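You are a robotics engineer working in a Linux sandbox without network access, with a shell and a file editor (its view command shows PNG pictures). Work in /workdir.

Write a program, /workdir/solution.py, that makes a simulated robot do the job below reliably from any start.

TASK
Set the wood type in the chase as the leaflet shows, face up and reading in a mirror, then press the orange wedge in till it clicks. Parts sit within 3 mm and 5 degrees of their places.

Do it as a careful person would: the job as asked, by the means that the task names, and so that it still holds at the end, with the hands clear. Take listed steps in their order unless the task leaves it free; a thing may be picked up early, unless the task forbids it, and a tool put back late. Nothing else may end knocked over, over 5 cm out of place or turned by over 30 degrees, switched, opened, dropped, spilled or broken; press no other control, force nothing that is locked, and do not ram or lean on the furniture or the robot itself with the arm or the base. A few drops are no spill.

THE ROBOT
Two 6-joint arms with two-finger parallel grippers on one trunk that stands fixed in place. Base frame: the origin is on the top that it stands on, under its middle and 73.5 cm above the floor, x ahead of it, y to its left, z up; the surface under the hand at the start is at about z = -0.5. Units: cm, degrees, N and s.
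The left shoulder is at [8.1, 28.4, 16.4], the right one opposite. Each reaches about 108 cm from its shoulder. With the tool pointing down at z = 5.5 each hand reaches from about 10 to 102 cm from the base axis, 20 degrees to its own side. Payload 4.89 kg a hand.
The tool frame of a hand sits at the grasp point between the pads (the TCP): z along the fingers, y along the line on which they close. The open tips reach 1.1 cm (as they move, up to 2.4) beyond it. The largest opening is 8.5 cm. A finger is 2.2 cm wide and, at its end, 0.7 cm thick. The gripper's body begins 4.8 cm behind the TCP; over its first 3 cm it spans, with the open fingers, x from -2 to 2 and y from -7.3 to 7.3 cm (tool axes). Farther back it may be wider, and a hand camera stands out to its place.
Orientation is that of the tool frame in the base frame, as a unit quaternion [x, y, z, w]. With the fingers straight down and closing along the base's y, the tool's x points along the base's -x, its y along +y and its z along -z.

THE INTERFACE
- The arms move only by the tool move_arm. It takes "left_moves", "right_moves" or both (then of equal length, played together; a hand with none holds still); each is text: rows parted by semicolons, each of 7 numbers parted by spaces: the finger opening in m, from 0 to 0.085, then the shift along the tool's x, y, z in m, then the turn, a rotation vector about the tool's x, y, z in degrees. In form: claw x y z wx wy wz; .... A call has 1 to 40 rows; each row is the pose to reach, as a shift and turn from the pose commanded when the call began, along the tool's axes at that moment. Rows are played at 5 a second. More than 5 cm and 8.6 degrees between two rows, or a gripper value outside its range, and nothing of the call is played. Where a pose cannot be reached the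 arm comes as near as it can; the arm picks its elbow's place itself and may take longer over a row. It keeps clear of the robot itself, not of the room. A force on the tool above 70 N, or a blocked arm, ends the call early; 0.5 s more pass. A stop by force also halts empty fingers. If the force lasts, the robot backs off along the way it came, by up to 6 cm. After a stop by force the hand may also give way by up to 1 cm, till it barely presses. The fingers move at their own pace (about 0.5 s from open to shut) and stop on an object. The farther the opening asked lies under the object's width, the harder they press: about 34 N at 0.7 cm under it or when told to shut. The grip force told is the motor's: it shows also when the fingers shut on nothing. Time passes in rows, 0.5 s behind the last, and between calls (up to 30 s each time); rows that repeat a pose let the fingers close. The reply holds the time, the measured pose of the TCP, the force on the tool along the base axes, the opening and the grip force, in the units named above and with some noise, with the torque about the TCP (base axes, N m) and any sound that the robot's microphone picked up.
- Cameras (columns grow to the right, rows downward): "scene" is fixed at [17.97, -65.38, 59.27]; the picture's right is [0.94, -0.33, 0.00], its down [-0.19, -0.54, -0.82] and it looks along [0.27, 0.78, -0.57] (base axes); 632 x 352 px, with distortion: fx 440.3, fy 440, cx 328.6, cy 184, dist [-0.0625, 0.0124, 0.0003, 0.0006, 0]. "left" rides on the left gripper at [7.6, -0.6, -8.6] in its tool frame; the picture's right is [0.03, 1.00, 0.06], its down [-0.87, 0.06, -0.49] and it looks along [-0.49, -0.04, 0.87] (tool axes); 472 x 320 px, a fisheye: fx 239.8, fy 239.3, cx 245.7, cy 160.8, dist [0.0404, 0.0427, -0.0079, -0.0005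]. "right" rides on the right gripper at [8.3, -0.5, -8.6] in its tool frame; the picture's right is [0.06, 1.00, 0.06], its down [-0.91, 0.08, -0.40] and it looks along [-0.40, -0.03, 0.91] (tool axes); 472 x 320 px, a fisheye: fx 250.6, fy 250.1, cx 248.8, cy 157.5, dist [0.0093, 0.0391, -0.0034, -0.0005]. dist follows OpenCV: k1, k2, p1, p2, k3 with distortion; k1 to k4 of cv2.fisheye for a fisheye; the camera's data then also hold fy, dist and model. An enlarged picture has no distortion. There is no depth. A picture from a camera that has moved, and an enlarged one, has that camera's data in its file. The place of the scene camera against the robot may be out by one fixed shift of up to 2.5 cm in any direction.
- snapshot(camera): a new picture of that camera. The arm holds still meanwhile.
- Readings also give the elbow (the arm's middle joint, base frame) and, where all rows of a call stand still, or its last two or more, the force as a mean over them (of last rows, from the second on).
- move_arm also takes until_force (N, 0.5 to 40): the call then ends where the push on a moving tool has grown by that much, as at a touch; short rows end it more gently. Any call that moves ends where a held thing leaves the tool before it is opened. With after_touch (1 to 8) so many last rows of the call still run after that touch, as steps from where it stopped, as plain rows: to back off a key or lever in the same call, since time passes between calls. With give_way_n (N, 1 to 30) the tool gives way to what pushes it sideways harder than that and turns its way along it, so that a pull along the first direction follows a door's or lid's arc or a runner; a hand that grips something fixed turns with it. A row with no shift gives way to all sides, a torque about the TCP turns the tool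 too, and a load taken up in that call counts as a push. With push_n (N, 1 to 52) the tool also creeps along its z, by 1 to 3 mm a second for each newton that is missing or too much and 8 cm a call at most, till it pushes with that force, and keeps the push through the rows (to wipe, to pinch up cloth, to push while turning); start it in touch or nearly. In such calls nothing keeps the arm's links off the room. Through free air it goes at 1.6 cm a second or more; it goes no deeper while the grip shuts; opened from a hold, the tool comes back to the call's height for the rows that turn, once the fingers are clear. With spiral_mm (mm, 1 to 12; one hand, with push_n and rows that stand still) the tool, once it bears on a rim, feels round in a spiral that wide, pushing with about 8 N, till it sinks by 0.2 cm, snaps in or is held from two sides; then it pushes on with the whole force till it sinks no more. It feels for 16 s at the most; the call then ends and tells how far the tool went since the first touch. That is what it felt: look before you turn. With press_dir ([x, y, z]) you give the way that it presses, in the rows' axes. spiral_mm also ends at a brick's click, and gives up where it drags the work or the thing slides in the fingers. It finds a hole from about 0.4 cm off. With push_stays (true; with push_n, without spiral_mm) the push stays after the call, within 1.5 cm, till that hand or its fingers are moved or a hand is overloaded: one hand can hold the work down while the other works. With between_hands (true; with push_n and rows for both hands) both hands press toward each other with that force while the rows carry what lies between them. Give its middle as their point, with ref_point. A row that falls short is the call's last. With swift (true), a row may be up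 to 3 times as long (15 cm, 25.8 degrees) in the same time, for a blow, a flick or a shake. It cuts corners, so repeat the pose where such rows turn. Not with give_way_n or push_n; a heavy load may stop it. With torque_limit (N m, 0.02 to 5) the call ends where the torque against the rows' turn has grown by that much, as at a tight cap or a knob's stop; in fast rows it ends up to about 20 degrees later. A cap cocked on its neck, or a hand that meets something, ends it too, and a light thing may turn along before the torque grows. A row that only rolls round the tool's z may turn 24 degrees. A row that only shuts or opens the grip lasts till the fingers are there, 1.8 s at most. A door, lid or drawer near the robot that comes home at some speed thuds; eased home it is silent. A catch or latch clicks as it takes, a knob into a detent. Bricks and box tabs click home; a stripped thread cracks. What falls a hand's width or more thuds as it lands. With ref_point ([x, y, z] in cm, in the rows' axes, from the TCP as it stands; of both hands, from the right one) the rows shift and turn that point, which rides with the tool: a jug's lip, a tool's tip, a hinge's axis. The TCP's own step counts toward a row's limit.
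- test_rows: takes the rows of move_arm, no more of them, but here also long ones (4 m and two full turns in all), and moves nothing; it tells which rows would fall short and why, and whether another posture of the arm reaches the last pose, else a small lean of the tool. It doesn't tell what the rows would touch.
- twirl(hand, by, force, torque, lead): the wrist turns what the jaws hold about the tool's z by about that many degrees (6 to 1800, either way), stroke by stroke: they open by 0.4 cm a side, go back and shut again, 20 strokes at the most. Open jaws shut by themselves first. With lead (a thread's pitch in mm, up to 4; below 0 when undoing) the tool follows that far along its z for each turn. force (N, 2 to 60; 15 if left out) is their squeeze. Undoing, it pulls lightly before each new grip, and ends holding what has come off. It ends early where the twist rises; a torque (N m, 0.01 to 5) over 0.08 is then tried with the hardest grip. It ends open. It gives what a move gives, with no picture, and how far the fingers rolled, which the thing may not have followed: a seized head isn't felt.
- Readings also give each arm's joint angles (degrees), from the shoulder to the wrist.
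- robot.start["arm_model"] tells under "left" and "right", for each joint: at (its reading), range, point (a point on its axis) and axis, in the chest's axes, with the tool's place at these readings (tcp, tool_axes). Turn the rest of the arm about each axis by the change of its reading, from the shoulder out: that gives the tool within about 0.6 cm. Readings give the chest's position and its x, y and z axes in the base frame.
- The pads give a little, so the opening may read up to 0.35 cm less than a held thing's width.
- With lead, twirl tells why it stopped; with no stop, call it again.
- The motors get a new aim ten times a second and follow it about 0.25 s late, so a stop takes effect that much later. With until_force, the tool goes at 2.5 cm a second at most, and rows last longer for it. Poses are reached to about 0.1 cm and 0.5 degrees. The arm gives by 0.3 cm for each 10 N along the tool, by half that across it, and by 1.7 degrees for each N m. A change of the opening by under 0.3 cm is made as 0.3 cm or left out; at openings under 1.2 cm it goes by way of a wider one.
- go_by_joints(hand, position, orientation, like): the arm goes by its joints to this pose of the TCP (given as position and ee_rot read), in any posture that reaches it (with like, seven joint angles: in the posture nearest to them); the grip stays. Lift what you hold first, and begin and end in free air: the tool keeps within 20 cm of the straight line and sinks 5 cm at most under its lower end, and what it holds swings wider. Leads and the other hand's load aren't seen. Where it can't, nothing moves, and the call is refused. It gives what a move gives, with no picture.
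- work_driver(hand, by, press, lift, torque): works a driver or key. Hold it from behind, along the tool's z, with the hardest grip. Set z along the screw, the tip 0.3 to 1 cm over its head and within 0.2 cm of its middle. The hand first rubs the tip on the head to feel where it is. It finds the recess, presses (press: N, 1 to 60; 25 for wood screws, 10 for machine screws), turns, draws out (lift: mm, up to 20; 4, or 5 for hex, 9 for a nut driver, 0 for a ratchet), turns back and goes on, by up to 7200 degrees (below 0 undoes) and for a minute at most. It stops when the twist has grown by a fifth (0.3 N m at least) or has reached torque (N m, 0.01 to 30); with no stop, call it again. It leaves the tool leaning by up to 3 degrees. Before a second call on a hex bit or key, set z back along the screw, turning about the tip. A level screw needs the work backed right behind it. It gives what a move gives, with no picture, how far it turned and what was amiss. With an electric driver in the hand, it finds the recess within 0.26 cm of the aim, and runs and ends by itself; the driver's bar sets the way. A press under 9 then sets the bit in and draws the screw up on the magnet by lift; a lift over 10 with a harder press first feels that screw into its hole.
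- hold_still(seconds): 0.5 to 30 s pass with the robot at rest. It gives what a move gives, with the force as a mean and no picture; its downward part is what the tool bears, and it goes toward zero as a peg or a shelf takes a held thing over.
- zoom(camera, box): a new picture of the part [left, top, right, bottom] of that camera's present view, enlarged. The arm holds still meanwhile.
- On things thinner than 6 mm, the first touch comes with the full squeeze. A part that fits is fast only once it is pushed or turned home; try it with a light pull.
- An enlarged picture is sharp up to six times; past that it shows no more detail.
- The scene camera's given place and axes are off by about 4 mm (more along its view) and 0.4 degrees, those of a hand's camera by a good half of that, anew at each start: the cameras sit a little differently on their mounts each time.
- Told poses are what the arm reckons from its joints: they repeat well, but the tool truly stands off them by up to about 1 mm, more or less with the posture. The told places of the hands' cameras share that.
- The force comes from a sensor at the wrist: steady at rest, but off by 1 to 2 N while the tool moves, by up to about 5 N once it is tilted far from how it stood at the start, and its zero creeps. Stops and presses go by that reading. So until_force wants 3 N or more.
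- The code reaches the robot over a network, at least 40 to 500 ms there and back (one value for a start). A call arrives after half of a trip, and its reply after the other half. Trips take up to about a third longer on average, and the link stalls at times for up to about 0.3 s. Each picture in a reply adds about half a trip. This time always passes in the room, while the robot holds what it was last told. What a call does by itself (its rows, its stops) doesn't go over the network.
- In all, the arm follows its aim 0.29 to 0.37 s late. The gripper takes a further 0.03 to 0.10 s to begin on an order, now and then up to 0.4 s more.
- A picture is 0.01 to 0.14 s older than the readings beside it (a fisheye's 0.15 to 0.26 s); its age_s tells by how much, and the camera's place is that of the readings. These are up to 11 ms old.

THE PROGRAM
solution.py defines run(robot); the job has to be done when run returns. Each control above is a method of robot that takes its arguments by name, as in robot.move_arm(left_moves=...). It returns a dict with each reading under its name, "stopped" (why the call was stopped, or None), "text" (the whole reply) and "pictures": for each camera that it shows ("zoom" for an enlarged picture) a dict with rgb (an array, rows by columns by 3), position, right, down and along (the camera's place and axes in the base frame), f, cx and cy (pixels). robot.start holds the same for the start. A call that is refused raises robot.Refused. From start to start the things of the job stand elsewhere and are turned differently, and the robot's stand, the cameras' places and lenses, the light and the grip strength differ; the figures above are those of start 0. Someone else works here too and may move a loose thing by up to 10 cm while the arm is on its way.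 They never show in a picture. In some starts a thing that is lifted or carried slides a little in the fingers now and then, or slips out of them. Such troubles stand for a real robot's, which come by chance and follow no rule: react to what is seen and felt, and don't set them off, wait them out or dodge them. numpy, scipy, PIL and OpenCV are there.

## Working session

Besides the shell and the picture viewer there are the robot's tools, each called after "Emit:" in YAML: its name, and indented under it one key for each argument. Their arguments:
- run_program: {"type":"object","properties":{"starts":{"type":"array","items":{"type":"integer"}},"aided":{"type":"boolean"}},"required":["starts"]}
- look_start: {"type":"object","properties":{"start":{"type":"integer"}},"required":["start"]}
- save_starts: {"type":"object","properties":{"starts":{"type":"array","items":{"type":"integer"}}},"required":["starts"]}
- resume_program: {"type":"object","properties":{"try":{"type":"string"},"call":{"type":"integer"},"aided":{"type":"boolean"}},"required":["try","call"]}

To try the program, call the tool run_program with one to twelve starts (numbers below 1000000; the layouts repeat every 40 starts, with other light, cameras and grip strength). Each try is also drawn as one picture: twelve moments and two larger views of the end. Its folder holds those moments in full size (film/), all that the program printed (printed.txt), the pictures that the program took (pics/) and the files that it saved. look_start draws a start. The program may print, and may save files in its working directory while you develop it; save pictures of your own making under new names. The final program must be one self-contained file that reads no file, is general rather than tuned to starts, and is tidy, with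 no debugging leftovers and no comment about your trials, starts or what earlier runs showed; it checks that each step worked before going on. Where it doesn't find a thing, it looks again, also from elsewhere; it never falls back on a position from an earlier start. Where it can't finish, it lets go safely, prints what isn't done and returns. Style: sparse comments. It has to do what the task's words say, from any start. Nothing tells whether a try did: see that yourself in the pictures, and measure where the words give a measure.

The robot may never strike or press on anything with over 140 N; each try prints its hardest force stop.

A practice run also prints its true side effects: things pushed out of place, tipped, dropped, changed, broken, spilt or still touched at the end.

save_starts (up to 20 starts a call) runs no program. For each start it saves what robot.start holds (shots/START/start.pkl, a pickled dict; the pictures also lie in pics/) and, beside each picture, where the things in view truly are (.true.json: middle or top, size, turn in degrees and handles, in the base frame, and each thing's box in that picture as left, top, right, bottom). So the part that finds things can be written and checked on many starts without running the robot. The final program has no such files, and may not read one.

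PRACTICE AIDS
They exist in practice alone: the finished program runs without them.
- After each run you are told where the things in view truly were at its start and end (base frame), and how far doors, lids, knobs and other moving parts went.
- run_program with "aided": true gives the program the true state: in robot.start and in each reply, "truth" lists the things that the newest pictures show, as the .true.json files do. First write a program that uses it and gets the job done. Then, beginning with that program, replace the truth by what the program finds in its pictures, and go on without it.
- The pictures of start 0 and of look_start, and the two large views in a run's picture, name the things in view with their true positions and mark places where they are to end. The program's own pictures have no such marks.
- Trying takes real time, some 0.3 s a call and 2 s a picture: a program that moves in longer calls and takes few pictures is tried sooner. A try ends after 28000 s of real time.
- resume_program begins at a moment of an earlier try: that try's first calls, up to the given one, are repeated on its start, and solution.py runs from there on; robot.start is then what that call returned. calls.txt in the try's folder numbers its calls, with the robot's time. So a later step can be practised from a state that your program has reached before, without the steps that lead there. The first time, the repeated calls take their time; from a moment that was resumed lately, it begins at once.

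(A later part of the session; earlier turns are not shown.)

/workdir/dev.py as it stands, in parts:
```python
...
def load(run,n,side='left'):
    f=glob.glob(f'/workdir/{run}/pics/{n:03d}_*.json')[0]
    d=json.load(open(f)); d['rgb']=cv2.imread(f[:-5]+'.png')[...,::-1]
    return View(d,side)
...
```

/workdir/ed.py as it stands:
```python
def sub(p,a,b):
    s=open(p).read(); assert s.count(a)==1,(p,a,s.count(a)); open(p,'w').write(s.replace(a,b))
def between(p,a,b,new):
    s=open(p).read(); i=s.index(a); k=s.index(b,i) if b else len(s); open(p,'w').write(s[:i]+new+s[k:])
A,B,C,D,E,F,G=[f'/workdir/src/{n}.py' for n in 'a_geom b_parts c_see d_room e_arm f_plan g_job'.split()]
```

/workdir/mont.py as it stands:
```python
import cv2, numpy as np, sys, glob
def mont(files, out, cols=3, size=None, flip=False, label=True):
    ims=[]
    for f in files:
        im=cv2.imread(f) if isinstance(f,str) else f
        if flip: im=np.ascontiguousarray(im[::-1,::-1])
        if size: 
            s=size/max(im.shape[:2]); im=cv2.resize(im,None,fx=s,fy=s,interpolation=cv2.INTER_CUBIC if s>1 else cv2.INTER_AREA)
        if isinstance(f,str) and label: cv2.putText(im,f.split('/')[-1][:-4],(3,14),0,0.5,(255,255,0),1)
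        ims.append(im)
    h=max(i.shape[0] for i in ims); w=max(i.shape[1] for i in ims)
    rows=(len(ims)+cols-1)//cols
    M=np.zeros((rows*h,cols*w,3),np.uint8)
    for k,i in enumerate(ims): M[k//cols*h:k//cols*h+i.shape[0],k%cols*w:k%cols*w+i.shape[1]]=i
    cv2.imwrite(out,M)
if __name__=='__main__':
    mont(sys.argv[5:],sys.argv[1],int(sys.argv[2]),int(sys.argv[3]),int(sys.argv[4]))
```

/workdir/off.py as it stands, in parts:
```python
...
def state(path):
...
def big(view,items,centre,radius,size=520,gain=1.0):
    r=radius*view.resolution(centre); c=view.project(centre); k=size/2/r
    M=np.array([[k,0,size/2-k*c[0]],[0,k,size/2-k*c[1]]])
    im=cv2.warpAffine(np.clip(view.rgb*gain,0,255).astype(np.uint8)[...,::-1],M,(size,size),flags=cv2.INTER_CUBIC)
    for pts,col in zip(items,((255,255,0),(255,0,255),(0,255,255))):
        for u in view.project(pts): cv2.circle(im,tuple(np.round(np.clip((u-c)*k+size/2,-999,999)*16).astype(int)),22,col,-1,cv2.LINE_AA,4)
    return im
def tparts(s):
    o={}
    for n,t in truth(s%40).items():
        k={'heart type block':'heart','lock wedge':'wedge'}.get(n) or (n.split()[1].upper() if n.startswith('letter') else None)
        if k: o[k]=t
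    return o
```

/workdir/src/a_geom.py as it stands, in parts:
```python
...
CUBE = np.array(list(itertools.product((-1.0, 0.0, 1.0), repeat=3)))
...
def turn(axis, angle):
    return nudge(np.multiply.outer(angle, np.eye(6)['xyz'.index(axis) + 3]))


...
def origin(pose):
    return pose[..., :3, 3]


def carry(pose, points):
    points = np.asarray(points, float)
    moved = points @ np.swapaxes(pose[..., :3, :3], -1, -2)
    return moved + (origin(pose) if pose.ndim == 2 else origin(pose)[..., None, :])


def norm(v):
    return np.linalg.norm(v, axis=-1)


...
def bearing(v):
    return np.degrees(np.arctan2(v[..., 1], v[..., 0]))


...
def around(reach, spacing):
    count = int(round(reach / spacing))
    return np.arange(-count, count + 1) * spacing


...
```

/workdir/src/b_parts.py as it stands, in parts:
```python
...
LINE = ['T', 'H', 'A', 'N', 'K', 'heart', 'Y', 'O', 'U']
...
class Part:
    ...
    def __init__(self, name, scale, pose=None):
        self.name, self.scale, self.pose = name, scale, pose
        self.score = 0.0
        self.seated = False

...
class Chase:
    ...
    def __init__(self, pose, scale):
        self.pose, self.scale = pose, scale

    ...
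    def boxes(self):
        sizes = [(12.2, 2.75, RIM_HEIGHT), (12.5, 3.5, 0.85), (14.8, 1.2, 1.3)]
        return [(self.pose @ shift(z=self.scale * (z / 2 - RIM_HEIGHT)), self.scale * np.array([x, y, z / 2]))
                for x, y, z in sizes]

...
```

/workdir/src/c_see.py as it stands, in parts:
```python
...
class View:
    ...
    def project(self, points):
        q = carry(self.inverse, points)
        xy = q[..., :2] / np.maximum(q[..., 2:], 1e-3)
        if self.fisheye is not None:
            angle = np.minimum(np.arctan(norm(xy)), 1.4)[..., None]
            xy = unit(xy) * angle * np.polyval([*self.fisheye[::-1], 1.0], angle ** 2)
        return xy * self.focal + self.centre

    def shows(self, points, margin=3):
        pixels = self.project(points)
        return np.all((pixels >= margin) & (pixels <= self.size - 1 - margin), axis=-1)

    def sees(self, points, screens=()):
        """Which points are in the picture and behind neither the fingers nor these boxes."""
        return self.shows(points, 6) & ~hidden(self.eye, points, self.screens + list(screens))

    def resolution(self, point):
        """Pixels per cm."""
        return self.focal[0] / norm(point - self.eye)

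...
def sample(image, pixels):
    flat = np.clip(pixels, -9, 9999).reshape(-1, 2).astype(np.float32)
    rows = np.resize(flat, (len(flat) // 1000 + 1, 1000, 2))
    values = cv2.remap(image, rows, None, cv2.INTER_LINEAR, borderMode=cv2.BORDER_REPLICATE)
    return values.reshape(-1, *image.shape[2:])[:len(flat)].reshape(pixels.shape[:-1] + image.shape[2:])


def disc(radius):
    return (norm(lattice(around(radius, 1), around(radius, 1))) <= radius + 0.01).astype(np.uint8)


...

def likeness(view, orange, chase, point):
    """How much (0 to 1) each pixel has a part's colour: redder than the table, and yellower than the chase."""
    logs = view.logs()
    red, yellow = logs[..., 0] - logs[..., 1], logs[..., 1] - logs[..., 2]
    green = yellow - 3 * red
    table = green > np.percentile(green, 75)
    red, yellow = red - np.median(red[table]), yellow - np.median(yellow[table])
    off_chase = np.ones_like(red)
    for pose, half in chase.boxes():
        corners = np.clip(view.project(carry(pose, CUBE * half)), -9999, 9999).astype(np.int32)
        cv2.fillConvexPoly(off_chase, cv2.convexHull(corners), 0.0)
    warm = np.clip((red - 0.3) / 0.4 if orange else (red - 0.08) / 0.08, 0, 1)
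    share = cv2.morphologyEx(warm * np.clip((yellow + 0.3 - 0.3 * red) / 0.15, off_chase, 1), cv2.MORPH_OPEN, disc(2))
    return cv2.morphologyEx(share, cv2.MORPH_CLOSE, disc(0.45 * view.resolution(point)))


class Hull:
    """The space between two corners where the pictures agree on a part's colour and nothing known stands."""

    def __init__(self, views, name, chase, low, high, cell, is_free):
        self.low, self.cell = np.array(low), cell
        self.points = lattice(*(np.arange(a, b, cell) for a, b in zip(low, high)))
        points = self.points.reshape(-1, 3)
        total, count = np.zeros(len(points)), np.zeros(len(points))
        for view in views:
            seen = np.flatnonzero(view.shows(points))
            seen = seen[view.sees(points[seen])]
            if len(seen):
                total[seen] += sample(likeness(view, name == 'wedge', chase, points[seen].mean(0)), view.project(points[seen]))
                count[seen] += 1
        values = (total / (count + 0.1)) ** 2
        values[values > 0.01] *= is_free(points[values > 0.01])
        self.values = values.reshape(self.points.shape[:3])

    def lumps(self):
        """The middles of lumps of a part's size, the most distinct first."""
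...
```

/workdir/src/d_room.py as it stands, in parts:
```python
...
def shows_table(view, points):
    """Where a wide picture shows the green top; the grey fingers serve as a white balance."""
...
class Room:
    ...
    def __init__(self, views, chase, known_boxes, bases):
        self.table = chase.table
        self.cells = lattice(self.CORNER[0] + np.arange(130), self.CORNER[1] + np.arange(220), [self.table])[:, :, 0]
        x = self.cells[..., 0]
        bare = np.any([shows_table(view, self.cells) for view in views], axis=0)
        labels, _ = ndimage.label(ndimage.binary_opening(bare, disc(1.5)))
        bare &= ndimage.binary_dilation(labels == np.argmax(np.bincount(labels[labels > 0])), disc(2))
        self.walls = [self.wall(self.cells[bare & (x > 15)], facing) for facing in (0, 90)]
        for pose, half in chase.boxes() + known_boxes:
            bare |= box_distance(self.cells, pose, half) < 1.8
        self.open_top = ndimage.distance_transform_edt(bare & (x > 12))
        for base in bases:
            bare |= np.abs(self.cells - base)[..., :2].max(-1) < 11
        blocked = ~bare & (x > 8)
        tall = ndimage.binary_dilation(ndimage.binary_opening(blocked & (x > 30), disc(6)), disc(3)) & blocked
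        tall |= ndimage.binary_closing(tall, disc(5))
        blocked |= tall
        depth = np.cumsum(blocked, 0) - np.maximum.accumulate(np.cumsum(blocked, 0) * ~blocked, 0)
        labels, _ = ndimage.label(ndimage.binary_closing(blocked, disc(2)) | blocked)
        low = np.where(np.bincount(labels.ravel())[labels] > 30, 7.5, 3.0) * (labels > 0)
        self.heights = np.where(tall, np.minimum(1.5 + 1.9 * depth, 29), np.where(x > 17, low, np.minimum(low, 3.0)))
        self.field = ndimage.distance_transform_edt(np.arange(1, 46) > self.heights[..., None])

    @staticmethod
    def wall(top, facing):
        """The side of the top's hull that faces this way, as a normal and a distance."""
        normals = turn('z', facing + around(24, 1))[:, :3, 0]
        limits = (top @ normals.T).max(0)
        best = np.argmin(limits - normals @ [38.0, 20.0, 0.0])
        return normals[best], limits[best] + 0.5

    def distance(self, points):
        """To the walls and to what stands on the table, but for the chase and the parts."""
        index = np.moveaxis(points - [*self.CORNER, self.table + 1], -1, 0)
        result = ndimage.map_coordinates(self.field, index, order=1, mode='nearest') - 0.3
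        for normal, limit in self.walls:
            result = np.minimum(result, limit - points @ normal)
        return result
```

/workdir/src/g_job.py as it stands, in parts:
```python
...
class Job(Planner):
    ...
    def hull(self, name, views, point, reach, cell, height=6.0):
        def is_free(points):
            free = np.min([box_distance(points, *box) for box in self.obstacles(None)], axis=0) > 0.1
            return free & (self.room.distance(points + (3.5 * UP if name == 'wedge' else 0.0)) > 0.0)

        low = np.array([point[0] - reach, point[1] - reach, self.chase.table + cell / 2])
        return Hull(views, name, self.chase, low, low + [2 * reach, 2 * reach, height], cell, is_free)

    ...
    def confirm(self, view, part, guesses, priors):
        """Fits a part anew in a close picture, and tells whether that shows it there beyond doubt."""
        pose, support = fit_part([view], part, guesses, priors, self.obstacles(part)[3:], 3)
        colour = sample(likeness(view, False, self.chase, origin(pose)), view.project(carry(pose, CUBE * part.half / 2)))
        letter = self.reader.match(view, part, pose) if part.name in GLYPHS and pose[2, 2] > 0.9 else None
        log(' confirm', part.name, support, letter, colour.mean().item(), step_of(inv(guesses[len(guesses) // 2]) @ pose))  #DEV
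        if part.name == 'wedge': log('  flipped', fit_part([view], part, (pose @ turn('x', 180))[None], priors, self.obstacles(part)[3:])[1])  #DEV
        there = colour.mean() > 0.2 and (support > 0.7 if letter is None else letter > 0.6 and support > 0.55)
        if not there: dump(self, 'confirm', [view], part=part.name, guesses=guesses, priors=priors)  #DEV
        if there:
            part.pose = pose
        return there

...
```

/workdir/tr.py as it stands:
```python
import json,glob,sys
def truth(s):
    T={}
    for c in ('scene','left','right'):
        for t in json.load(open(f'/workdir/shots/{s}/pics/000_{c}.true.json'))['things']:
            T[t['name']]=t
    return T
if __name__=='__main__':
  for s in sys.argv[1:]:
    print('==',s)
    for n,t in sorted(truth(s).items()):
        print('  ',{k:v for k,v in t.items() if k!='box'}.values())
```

View /workdir/v/a.png

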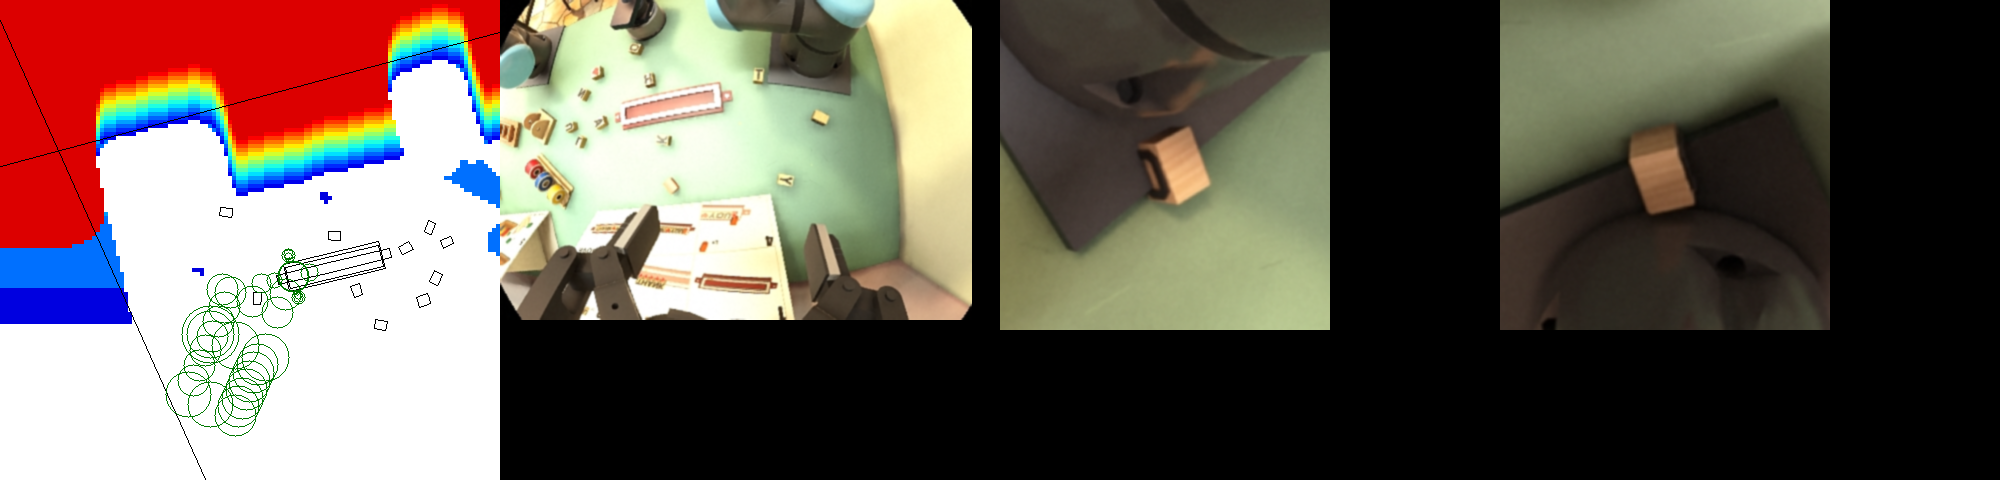

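```bash
cd /workdir && mkdir -p stock && for d in runs/019_* runs/020_*; do cp $d/01_stock.pkl stock/${d##*start}.pkl; done; cat > t26.py <<'EOF'
from off import *
ims=[]
for f in sorted(glob.glob('stock/*.pkl'),key=lambda f:int(f[6:-4])):
    n=int(f[6:-4]); j,s=state(f); T=tparts(n); r=j.room
    bare = np.any([shows_table(view, r.cells) for view in s['views'][12:]], axis=0)
    labels, _ = ndimage.label(ndimage.binary_opening(bare, disc(1.5)))
    bare &= ndimage.binary_dilation(labels == np.argmax(np.bincount(labels[labels > 0])), disc(2))
    o=[]
    for x0 in (15,0):
        top=r.cells[bare&(r.cells[...,0]>x0)]; A=around(24,1); N=turn('z',A)[:,:3,:2]
        lim=np.einsum('pi,aik->pak',top,N).max(0); b=np.argmin((lim-np.array([30,20,0])@N).sum(1)); o+=[A[b],lim[b].round(1)]
    print(n,[(bearing(a).round(),round(l,1)) for a,l in r.walls],'joint',*o,'chase',bearing(j.chase.pose[:3,1]).round())
    if 'wedge' in T:
        w=np.array(T['wedge']['middle'])
        row=[big(v,[],w,3.5,64) for v in s['views'][:12] if v.shows(w,8)][:6]
        ims.append(np.hstack(row+[np.zeros((64,64,3),np.uint8)]*(6-len(row)))); cv2.putText(ims[-1],str(n),(2,12),0,.45,(0,0,0),1)
mont(ims,'v/a.png',3)
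EOF
python3 t26.py
```

```text
0 [(-1.0, 74.7), (89.0, 55.9)] joint -1 [74.2 55.4] -1 [74.2 55.4] chase -1.0Traceback (most recent call last):
  File "/workdir/t26.py", line 14, in <module>
    w=np.array(T['wedge']['middle'])
               ~~~~~~~~~~^^^^^^^^^^
KeyError: 'middle'
```

View /workdir/v/a.png

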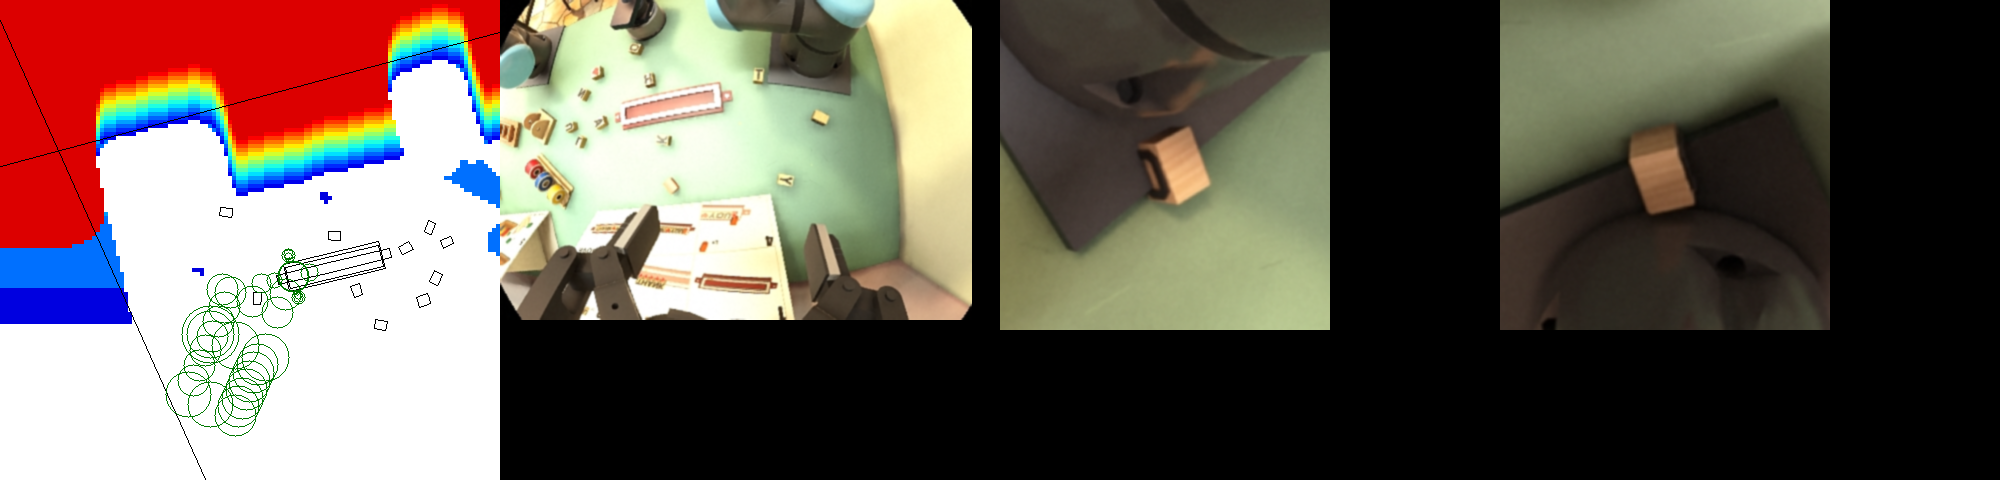

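```bash
cd /workdir && python3 -c "
from off import *
print(tparts(0)['wedge'])"; sed -i "s/T\['wedge'\]\['middle'\]/[v for k,v in T['wedge'].items() if k in ('centre','center','position','pos','at')][0]/" t26.py; python3 t26.py
```

```text
{'name': 'lock wedge', 'centre': [43.6, 14.4, 0.3], 'size': [1.6, 3.0, 2.3], 'yaw': -39.0, 'tilt': 90, 'foot_top_z': [-0.5, 1.1], 'box': [433, -2, 463, 33]}
0 [(-1.0, 74.7), (89.0, 55.9)] joint -1 [74.2 55.4] -1 [74.2 55.4] chase -1.0
1 [(4.0, 72.0), (97.0, 55.2)] joint 2 [69.8 56.6] 1 [69.5 57.3] chase 2.0
2 [(8.0, 74.1), (98.0, 55.8)] joint 8 [73.6 55.3] 8 [73.6 57.2] chase 8.0
4 [(-4.0, 75.1), (85.0, 73.9)] joint -4 [74.6 73. ] -5 [74.3 73.5] chase -5.0
5 [(15.0, 66.1), (104.0, 55.6)] joint 15 [65.6 54.4] 15 [65.6 55.5] chase 15.0
6 [(-14.0, 67.7), (76.0, 98.7)] joint -14 [67.2 98.2] -14 [67.2 98.2] chase -15.0
7 [(3.0, 72.4), (94.0, 53.3)] joint 4 [72.4 52.8] 4 [72.4 52.8] chase 3.0
8 [(-8.0, 75.2), (82.0, 62.6)] joint -8 [74.7 62.1] -8 [74.7 62.1] chase -8.0
9 [(-8.0, 75.7), (82.0, 60.2)] joint -8 [75.2 59.7] -8 [75.2 59.7] chase -8.0
11 [(15.0, 70.8), (114.0, 51.8)] joint 15 [70.5 58.1] 14 [70.6 59. ] chase 13.0
12 [(-14.0, 68.4), (114.0, 71.6)] joint -13 [ 68.7 117.2] -13 [ 68.7 117.2] chase -14.0
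13 [(6.0, 76.0), (97.0, 71.5)] joint 7 [75.9 71. ] 6 [75.5 71.7] chase 6.0
16 [(4.0, 76.2), (93.0, 54.7)] joint 4 [75.7 53.7] 3 [75.6 56.8] chase 3.0
```

View /workdir/v/a.png

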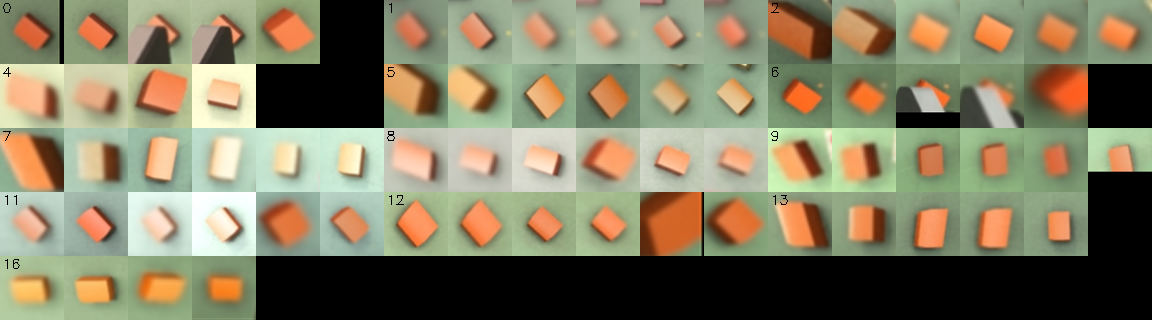

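```bash
cd /workdir && python3 - <<'EOF'
from ed import *
between(C,'def likeness(','class Hull','''def hues(view):
    """How much brighter, redder and yellower than the green table each pixel is."""
    logs = view.logs()
    values = np.stack([logs[..., 1], logs[..., 0] - logs[..., 1], logs[..., 1] - logs[..., 2]])
    green = values[2] - 3 * values[1]
    return values - np.median(values[:, green > np.percentile(green, 75)], axis=1)[:, None, None]


def orangeness(views, point):
    """How red a lump is in the picture with the least glare."""
    points = point + CUBE * [0.5, 0.5, 0.3]
    return max((np.median(sample(hues(view)[1], view.project(points))) for view in views if view.sees(points).all()),
               default=0.0)


def likeness(view, chase, point):
    """How much (0 to 1) each pixel has a part's colour: redder than the table, yellower than the chase, not dark grey."""
    bright, red, yellow = hues(view)
    off_chase = np.ones_like(red)
    for pose, half in chase.boxes():
        corners = np.clip(view.project(carry(pose, CUBE * half)), -9999, 9999).astype(np.int32)
        cv2.fillConvexPoly(off_chase, cv2.convexHull(corners), 0.0)
    share = np.clip((red - 0.08) / 0.08, 0, 1) * np.clip((yellow + 0.3 - 0.3 * red) / 0.15, off_chase, 1)
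    share *= (bright > -0.6) | (view.logs() @ [1, 0, -1] > 0.3)
    share = cv2.morphologyEx(share, cv2.MORPH_OPEN, disc(2))
    return cv2.morphologyEx(share, cv2.MORPH_CLOSE, disc(0.45 * view.resolution(point)))


''')
sub(C,"likeness(view, name == 'wedge', chase, points","likeness(view, chase, points")
sub(C,"def __init__(self, views, name, chase, low","def __init__(self, views, chase, low")
sub(G,"Hull(views, name, self.chase","Hull(views, self.chase")
sub(G,"likeness(view, False, self.chase","likeness(view, self.chase")
sub(D,"self.walls = [self.wall(self.cells[bare & (x > 15)], facing) for facing in (0, 90)]","self.walls = self.corner(self.cells[bare & (x > 0)])")
between(D,'    def wall(top','    def distance','''    def corner(top):
        """The two walls that fit most closely round the top, ahead and on the left, as normals and distances."""
        normals = turn('z', around(24, 1))[:, :3, :2]
        limits = (top @ normals).max(1)
        best = np.argmin((limits - [30.0, 20.0, 0.0] @ normals).sum(1))
        return list(zip(normals[best].T, limits[best] + 0.5))

''')
sub(G,'''            return free & (self.room.distance''','''            for foot in (POLE[0, :3], self.arms[0].base, self.arms[1].base):
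                free &= norm((points - foot)[:, :2]) > 6.5
            return free & (points[:, 0] > -1) & (self.room.distance''')
EOF
cat > t27.py <<'EOF'
from off import *
for f in sorted(glob.glob('stock/*.pkl'),key=lambda f:int(f[6:-4])):
    n=int(f[6:-4]); 
    if sys.argv[1:] and str(n) not in sys.argv[1:]: continue
    j,s=state(f); T=tparts(n); V=s['views'][:12]
    t=time.time(); lumps=j.hull('wedge',V,origin(j.chase.pose),48.0,0.5,2.0).lumps()
    def nm(p): return ([k for k,t in T.items() if norm(p[:2]-t['centre'][:2])<2.2]+[str(p[:2].round())])[0]
    print(n,sorted([(round(orangeness(V,p).item(),2),nm(p)) for p in lumps])[::-1][:6],'wood',max(orangeness(V,origin(p.pose)) for k,p in j.parts.items() if k!='heart').round(2),'miss',[k for k in LINE if k not in j.parts])
EOF
python3 t27.py
```

```text
0 [(0.88, 'wedge'), (0.47, 'heart'), (0.4, '[ 44. -44.]'), (0.39, '[ 74. -28.]'), (0.39, '[ 74. -27.]'), (0.39, '[ 74. -27.]')] wood 0.36 miss []Traceback (most recent call last):
  File "/workdir/t27.py", line 8, in <module>
    print(n,sorted([(round(orangeness(V,p).item(),2),nm(p)) for p in lumps])[::-1][:6],'wood',max(orangeness(V,origin(p.pose)) for k,p in j.parts.items() if k!='heart').round(2),'miss',[k for k in LINE if k not in j.parts])
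                           ^^^^^^^^^^^^^^^^^^^^
AttributeError: 'float' object has no attribute 'item'
```

```bash
cd /workdir && sed -i 's/orangeness(V,p).item()/float(orangeness(V,p))/' t27.py && python3 t27.py; python3 - <<'EOF'
from off import *
import re
for f in sorted(glob.glob('stock/*.pkl'),key=lambda f:int(f[6:-4])):
    n=int(f[6:-4]); s=pickle.load(open(f,'rb')); T=tparts(n)
    P=carry(inv(s['chase']['pose']),[T[k]['centre'] for k in LINE+['wedge'] if k in T]); print(n,P.min(0)[:2].round(),P.max(0)[:2].round(),P[-1][:2].round(),end='; ')
EOF
```

```text
0 [(0.88, 'wedge'), (0.47, 'heart'), (0.4, '[ 44. -44.]'), (0.39, '[ 74. -28.]'), (0.39, '[ 74. -27.]'), (0.39, '[ 74. -27.]')] wood 0.36 miss []
1 [(0.7, 'wedge'), (0.42, '[ 36. -33.]'), (0.39, '[ 22. -40.]'), (0.37, '[ 37. -37.]'), (0.37, '[ 21. -34.]'), (0.37, '[ 17. -35.]')] wood 0.38 miss []
2 [(0.78, 'wedge'), (0.48, '[ 36. -35.]'), (0.42, '[31. 42.]'), (0.4, '[ 49. -32.]'), (0.39, '[ 51. -34.]'), (0.39, '[ 49. -27.]')] wood 0.82 miss []
4 [(0.63, 'wedge'), (0.45, '[ 22. -24.]'), (0.38, '[53. 27.]'), (0.38, '[ 21. -27.]'), (0.38, 'A'), (0.37, '[ 37. -23.]')] wood 0.52 miss []
5 [(0.75, 'wedge'), (0.48, '[ 26. -32.]'), (0.46, '[ 25. -30.]'), (0.44, '[ 42. -28.]'), (0.43, '[ 26. -37.]'), (0.42, '[ 45. -27.]')] wood 0.41 miss []
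6 [(1.11, 'wedge'), (0.46, 'Y'), (0.41, '[38.  3.]'), (0.4, '[37. 60.]'), (0.39, '[31. 75.]'), (0.39, 'E')] wood 0.38 miss []
7 [(0.72, 'wedge'), (0.6, 'heart'), (0.39, '[70. 41.]'), (0.39, '[ 44. -34.]'), (0.38, '[69. 48.]'), (0.38, '[ 40. -37.]')] wood 0.38 miss []
8 [(0.51, 'wedge'), (0.36, '[ 40. -40.]'), (0.34, '[ 38. -32.]'), (0.34, '[ 20. -31.]'), (0.32, '[ 41. -33.]'), (0.31, '[56. 13.]')] wood 0.33 miss []
9 [(0.87, 'wedge'), (0.5, '[ 41. -33.]'), (0.49, '[ 41. -37.]'), (0.49, '[ 41. -37.]'), (0.46, 'E'), (0.44, '[ 36. -33.]')] wood 0.49 miss []
11 [(1.5, '[ 40. -33.]'), (0.79, 'wedge'), (0.7, '[ 42. -34.]'), (0.48, '[22. -0.]'), (0.48, '[21.  2.]'), (0.4, 'E')] wood 0.41 miss []
12 [(0.85, 'heart'), (0.82, 'wedge'), (0.56, '[22. 23.]'), (0.52, 'heart'), (0.52, '[43. 12.]'), (0.42, '[22. 62.]')] wood 0.43 miss []
13 [(0.81, 'wedge'), (0.74, 'wedge'), (0.47, '[ 25. -23.]'), (0.38, '[ 31. -24.]'), (0.38, 'T'), (0.37, '[ 52. -20.]')] wood 0.41 miss []
16 [(0.73, 'wedge'), (0.69, 'heart'), (0.66, 'wedge'), (0.43, '[ 33. -37.]'), (0.41, '[ 48. -31.]'), (0.39, '[ 33. -41.]')] wood 0.41 miss []
0 [-25. -12.] [20. 16.] [-12.  13.]; 1 [-35. -14.] [21. 16.] [-12.   6.]; 2 [-21.  -9.] [24. 15.] [24.  0.]; 4 [-20. -26.] [33. 12.] [22. -9.]; 5 [-18. -10.] [26. 15.] [20.  1.]; 6 [-32. -13.] [22. 13.] [-14.   8.]; 7 [-37.  -7.] [21. 21.] [16. -5.]; 8 [-37. -16.] [33. 13.] [-6. -7.]; 9 [-21. -15.] [34. 14.] [8. 8.]; 11 [-23. -17.] [29. 19.] [ 1. 18.]; 12 [-19. -21.] [32. 14.] [21. -9.]; 13 [-38. -18.] [26. 10.] [26. -5.]; 16 [-30. -14.] [23. 14.] [-6. 14.]; 
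```

```bash
cd /workdir && ls && cat build.sh && wc -l src/*.py && cat src/a_geom.py src/b_parts.py
```

```text
__pycache__
base.py
build.sh
dev.py
ed.py
gath.py
keep
lg.py
maps.py
mont.py
off.py
old_geom.py
pics
runs
shots
solution.py
src
src_v1
src_v2
st.py
st2.py
start0
stock
t1.py
t10.py
t11.py
t12.py
t13.py
t14.py
t15.py
t16.py
t2.py
t20.py
t21.py
t22.py
t23.py
t24.py
t25.py
t26.py
t27.py
t3.py
t4.py
t5.py
t6.py
t7.py
t8.py
t9.py
t9f.py
tr.py
tri.py
v
vh.py
x1.py
x2.py
x3.py
#!/bin/bash
cd /workdir; cat src/[a-e]_*.py ${@:-src/[f-z]_*.py} > solution.py; python3 -m py_compile solution.py && wc -l solution.py
  117 src/a_geom.py
  150 src/b_parts.py
  395 src/c_see.py
   57 src/d_room.py
  165 src/e_arm.py
  219 src/f_plan.py
  532 src/g_job.py
 1635 total
"""Set THANK(heart)YOU in the chase, mirrored and face up, then lock the line with the wedge.

Lengths are in cm, angles in degrees, forces in N. Poses are 4 x 4 matrices in the base frame.
"""
import contextlib
import functools
import itertools

import cv2
import numpy as np
from numpy.linalg import inv
from scipy import ndimage
from scipy.optimize import least_squares
from scipy.spatial.transform import Rotation

UP = np.array([0.0, 0.0, 1.0])
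DOWN = np.diag([-1.0, 1.0, -1.0, 1.0])
CUBE = np.array(list(itertools.product((-1.0, 0.0, 1.0), repeat=3)))


class Trouble(Exception):
    """A step that did not work."""


class Lost(Trouble):
    """A part is not where it was thought to be."""


# ---------------------------------------------------------------- geometry

def frame(position=(0.0, 0.0, 0.0), rotation=np.eye(3)):
    shape = np.broadcast_shapes(np.shape(position)[:-1], np.shape(rotation)[:-2])
    pose = np.zeros(shape + (4, 4))
    pose[..., :3, :3], pose[..., :3, 3], pose[..., 3, 3] = rotation, position, 1.0
    return pose


def shift(x=0.0, y=0.0, z=0.0):
    return frame(np.stack(np.broadcast_arrays(x, y, z), -1))


def turn(axis, angle):
    return nudge(np.multiply.outer(angle, np.eye(6)['xyz'.index(axis) + 3]))


def nudge(step):
    """The pose of a shift (3 numbers) and a rotation vector (3 more)."""
    step = np.asarray(step, float)
    return frame(step[..., :3], Rotation.from_rotvec(step[..., 3:], degrees=True).as_matrix())


def step_of(pose):
    spin = Rotation.from_matrix(pose[..., :3, :3]).as_rotvec(degrees=True)
    return np.concatenate([pose[..., :3, 3], spin], -1)


def origin(pose):
    return pose[..., :3, 3]


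def carry(pose, points):
    points = np.asarray(points, float)
    moved = points @ np.swapaxes(pose[..., :3, :3], -1, -2)
    return moved + (origin(pose) if pose.ndim == 2 else origin(pose)[..., None, :])


def norm(v):
    return np.linalg.norm(v, axis=-1)


def unit(v):
    return v / (norm(v)[..., None] + 1e-12)


def wrap(angle):
    return (angle + 180.0) % 360.0 - 180.0


def bearing(v):
    return np.degrees(np.arctan2(v[..., 1], v[..., 0]))


def alike(pose, poses, distance, angle):
    step = step_of(inv(pose) @ poses)
    return (norm(step[..., :3]) < distance) & (norm(step[..., 3:]) < angle)


def levelled(pose):
    """The nearest pose that has one axis upright."""
    axis = pose[:3, np.argmax(np.abs(pose[2, :3]))]
    lean = np.cross(axis * np.sign(axis[2]), UP)
    return frame(origin(pose), Rotation.from_rotvec(unit(lean) * np.arcsin(norm(lean))).as_matrix() @ pose[:3, :3])


def lattice(*axes):
    return np.stack(np.meshgrid(*axes, indexing='ij'), -1)


def around(reach, spacing):
    count = int(round(reach / spacing))
    return np.arange(-count, count + 1) * spacing


def box_distance(points, pose, half):
    excess = np.abs(carry(inv(pose), points)) - half
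    return norm(np.maximum(excess, 0.0)) + np.minimum(excess.max(-1), 0.0)


def hidden(eye, points, boxes):
    """Which points lie behind one of the boxes (pose, half size) as seen from the eye."""
    result = np.zeros(len(points), bool)
    for pose, half in boxes:
        start = carry(inv(pose), eye)
        ray = carry(inv(pose), points) - start + 1e-9
        limits = np.sort([(-half - start) / ray, (half - start) / ray], axis=0)
        result |= limits[0].max(-1) < np.minimum(limits[1].min(-1), 1.0)
    return result


# ---------------------------------------------------------------- the parts at nominal size

def symmetric(*half):
    return list(half) + [(-x, y) for x, y in half[::-1] if x]


def heart_outline():
    lobe = np.radians(np.linspace(-42, 140, 8))
    return symmetric((0, -1.125), *zip(0.55 + 0.62 * np.cos(lobe), 0.435 + 0.62 * np.sin(lobe)), (0, 0.72))


# The leaflet's order, starting at the yellow arrow.
LINE = ['T', 'H', 'A', 'N', 'K', 'heart', 'Y', 'O', 'U']
WIDTHS = {'T': 2.0, 'H': 2.2, 'A': 2.3, 'N': 2.25, 'K': 2.15, 'heart': 2.7, 'Y': 2.1, 'O': 2.35, 'U': 2.05,
          'E': 1.95, 'L': 1.8, 'wedge': 1.58}
LENGTH, HEIGHT, RELIEF = 3.0, 2.14, 0.18
WEDGE_HEIGHT, CHAMFER = 2.25, (0.25, 0.15, 0.7)
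SLOT_LENGTH, SLOT_WIDTH, SLOT_DEPTH, RAIL, RIM_HEIGHT = 22.0, 3.13, 1.0, 1.15, 1.8

# The mirrored faces as seen from above: outline counter-clockwise, then a hole clockwise.
GLYPHS = {
    'T': [symmetric((0.235, -1.26), (0.235, 0.8), (0.815, 0.8), (0.815, 1.26))],
    'H': [symmetric((0.44, -0.235), (0.44, -1.26), (0.905, -1.26), (0.905, 1.26), (0.44, 1.26), (0.44, 0.235))],
    'A': [symmetric((0.335, -0.795), (0.485, -1.26), (0.96, -1.26), (0.275, 1.26)),
          symmetric((0, 0.455), (0.215, -0.3))],
    'N': [[(0.93, -1.26), (0.93, 1.26), (0.39, 1.26), (-0.45, -0.36), (-0.45, 1.26),
           (-0.93, 1.26), (-0.93, -1.26), (-0.39, -1.26), (0.45, 0.36), (0.45, -1.26)]],
    'K': [[(0.89, -1.26), (0.89, 1.26), (0.42, 1.26), (0.42, 0.345), (-0.28, 1.26), (-0.89, 1.26),
           (-0.12, 0.265), (-0.89, -1.26), (-0.35, -1.26), (0.2, -0.155), (0.42, -0.435), (0.42, -1.26)]],
    'heart': [heart_outline()],
    'Y': [symmetric((0.235, -1.26), (0.235, -0.245), (0.855, 1.15), (0.855, 1.26), (0.405, 1.26), (0, 0.385))],
    'O': [symmetric((0.49, -1.26), (0.975, -0.87), (0.975, 0.87), (0.49, 1.26)),
          symmetric((0.3, 0.79), (0.49, 0.63), (0.49, -0.63), (0.3, -0.79))],
    'U': [symmetric((0.43, -1.26), (0.835, -0.875), (0.835, 1.26), (0.37, 1.26), (0.37, -0.655), (0.21, -0.8))],
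    'E': [[(0.76, -1.26), (0.76, 1.26), (-0.76, 1.26), (-0.76, 0.79), (0.33, 0.79), (0.33, 0.235), (-0.45, 0.235),
           (-0.45, -0.235), (0.33, -0.235), (0.33, -0.79), (-0.76, -0.79), (-0.76, -1.26)]],
    'L': [[(0.7, -1.26), (0.7, 1.26), (0.29, 1.26), (0.29, -0.78), (-0.7, -0.78), (-0.7, -1.26)]],
}
SPARES = ('E', 'L')
REVERSIBLE = ('H', 'N', 'O', 'wedge')


def ring(points):
    return zip(points, np.roll(points, -1, axis=0))


def rectangle(x, y, z):
    return np.array([[x, -y, z], [x, y, z], [-x, y, z], [-x, -y, z]], float)


def trace(edges, spacing, margin):
    """Points along edges (start, end, ...), away from their ends, each with its edge's direction and further data."""
    rows = []
    for a, b, *data in edges:
        length = norm(b - a) - 2 * margin
        count = int(length / spacing + 0.9)
        rows += [(a + unit(b - a) * (margin + length * (k + 0.5) / count), unit(b - a), *data) for k in range(count)]
    return [np.array(column) for column in zip(*rows)]


def half_size(name):
    return np.array([WIDTHS[name], LENGTH, WEDGE_HEIGHT if name == 'wedge' else HEIGHT]) / 2


@functools.lru_cache(maxsize=None)
def edge_model(name):
    """Edge points and directions, the normals of the two faces there, and how many of these must be seen (least, most).

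    The shorter a normal, the more squarely its face must be seen to count.
    """
    x, y, z = half_size(name)
    levels = [rectangle(x, y, -z), rectangle(x, y, z)]
    if name == 'wedge':
        levels[:1] = [rectangle(x - CHAMFER[0], y - CHAMFER[1], -z), rectangle(x, y, CHAMFER[2] - z)]
    sides = [np.array([low[k - 1], low[k], high[k], high[k - 1]]) for low, high in zip(levels, levels[1:]) for k in range(4)]
    creases = {}
    for face in sides + [levels[0][::-1], levels[-1]]:
        normal = unit(np.cross(face[1] - face[0], face[2] - face[1]))
        for a, b in ring(face):
            creases.setdefault(tuple(np.round(a + b, 3)), [a, b]).append(normal)
    edges = [(a, b, (m, n), (1, 2 if m @ n < 0.8 else 1)) for a, b, m, n in creases.values()]
    for polygon in GLYPHS.get(name, []):
        for a, b in ring(np.array([(*corner, z) for corner in polygon])):
            wall = 99 * unit(np.cross(b - a, UP))
            edges += [(a, b, (UP / 6, wall), (2, 2)), (a + RELIEF * UP, b + RELIEF * UP, (UP / 6, -wall), (2, 2))]
    return trace(edges, 0.22, 0.08)


class Part:
    """A type block or the wedge: x across its width, y to the letter's top, z out of its face."""

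    def __init__(self, name, scale, pose=None):
        self.name, self.scale, self.pose = name, scale, pose
        self.score = 0.0
        self.seated = False

    @property
    def half(self):
        return self.scale * half_size(self.name)

    def box(self):
        return self.pose, self.half

    def rank(self):
        """How far to believe it against another reading of the same place."""
        return 2.0 if self.seated else self.score - 0.1 * (self.name in SPARES)

    def half_height(self, pose):
        return np.abs(pose[..., 2, :3]) @ self.half

    def edges(self, poses, chosen):
        """The chosen edge points and their directions, at these poses."""
        points, directions = edge_model(self.name)[:2]
        return carry(poses, self.scale * points[chosen]), directions[chosen] @ np.swapaxes(poses[..., :3, :3], -1, -2)

    def facing(self, poses, eye):
        """Which edge points show toward an eye, at each of these poses."""
        points, _, normals, counts = edge_model(self.name)
        eyes = np.einsum('...ij,...i', poses[..., :3, :3], eye - origin(poses)) / self.scale
        count = sum(eyes @ normals[:, k].T - np.sum(points * normals[:, k], 1) > 0.06 * norm(eyes)[..., None] for k in (0, 1))
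        return (counts[:, 0] <= count) & (count <= counts[:, 1])


class Chase:
    """Its frame lies in the middle of the slot at rim height; the line starts at +x, letters point to +y."""

    def __init__(self, pose, scale):
        self.pose, self.scale = pose, scale

    @property
    def table(self):
        return self.pose[2, 3] - RIM_HEIGHT * self.scale

    def outline(self):
        return trace(ring(rectangle(SLOT_LENGTH / 2, SLOT_WIDTH / 2, 0.0)), 0.25, 0.2)

    def boxes(self):
        sizes = [(12.2, 2.75, RIM_HEIGHT), (12.5, 3.5, 0.85), (14.8, 1.2, 1.3)]
        return [(self.pose @ shift(z=self.scale * (z / 2 - RIM_HEIGHT)), self.scale * np.array([x, y, z / 2]))
                for x, y, z in sizes]

    def seat(self, part):
        """A part's pose in the finished line."""
        if part.name == 'wedge':
            along = (SLOT_LENGTH + sum(WIDTHS[name] for name in LINE)) / 2
        else:
            along = sum(WIDTHS[name] for name in LINE[:LINE.index(part.name)]) + WIDTHS[part.name] / 2
        return self.pose @ shift(self.scale * (SLOT_LENGTH / 2 - along), 0.0, part.half[2] - self.scale * SLOT_DEPTH)
```

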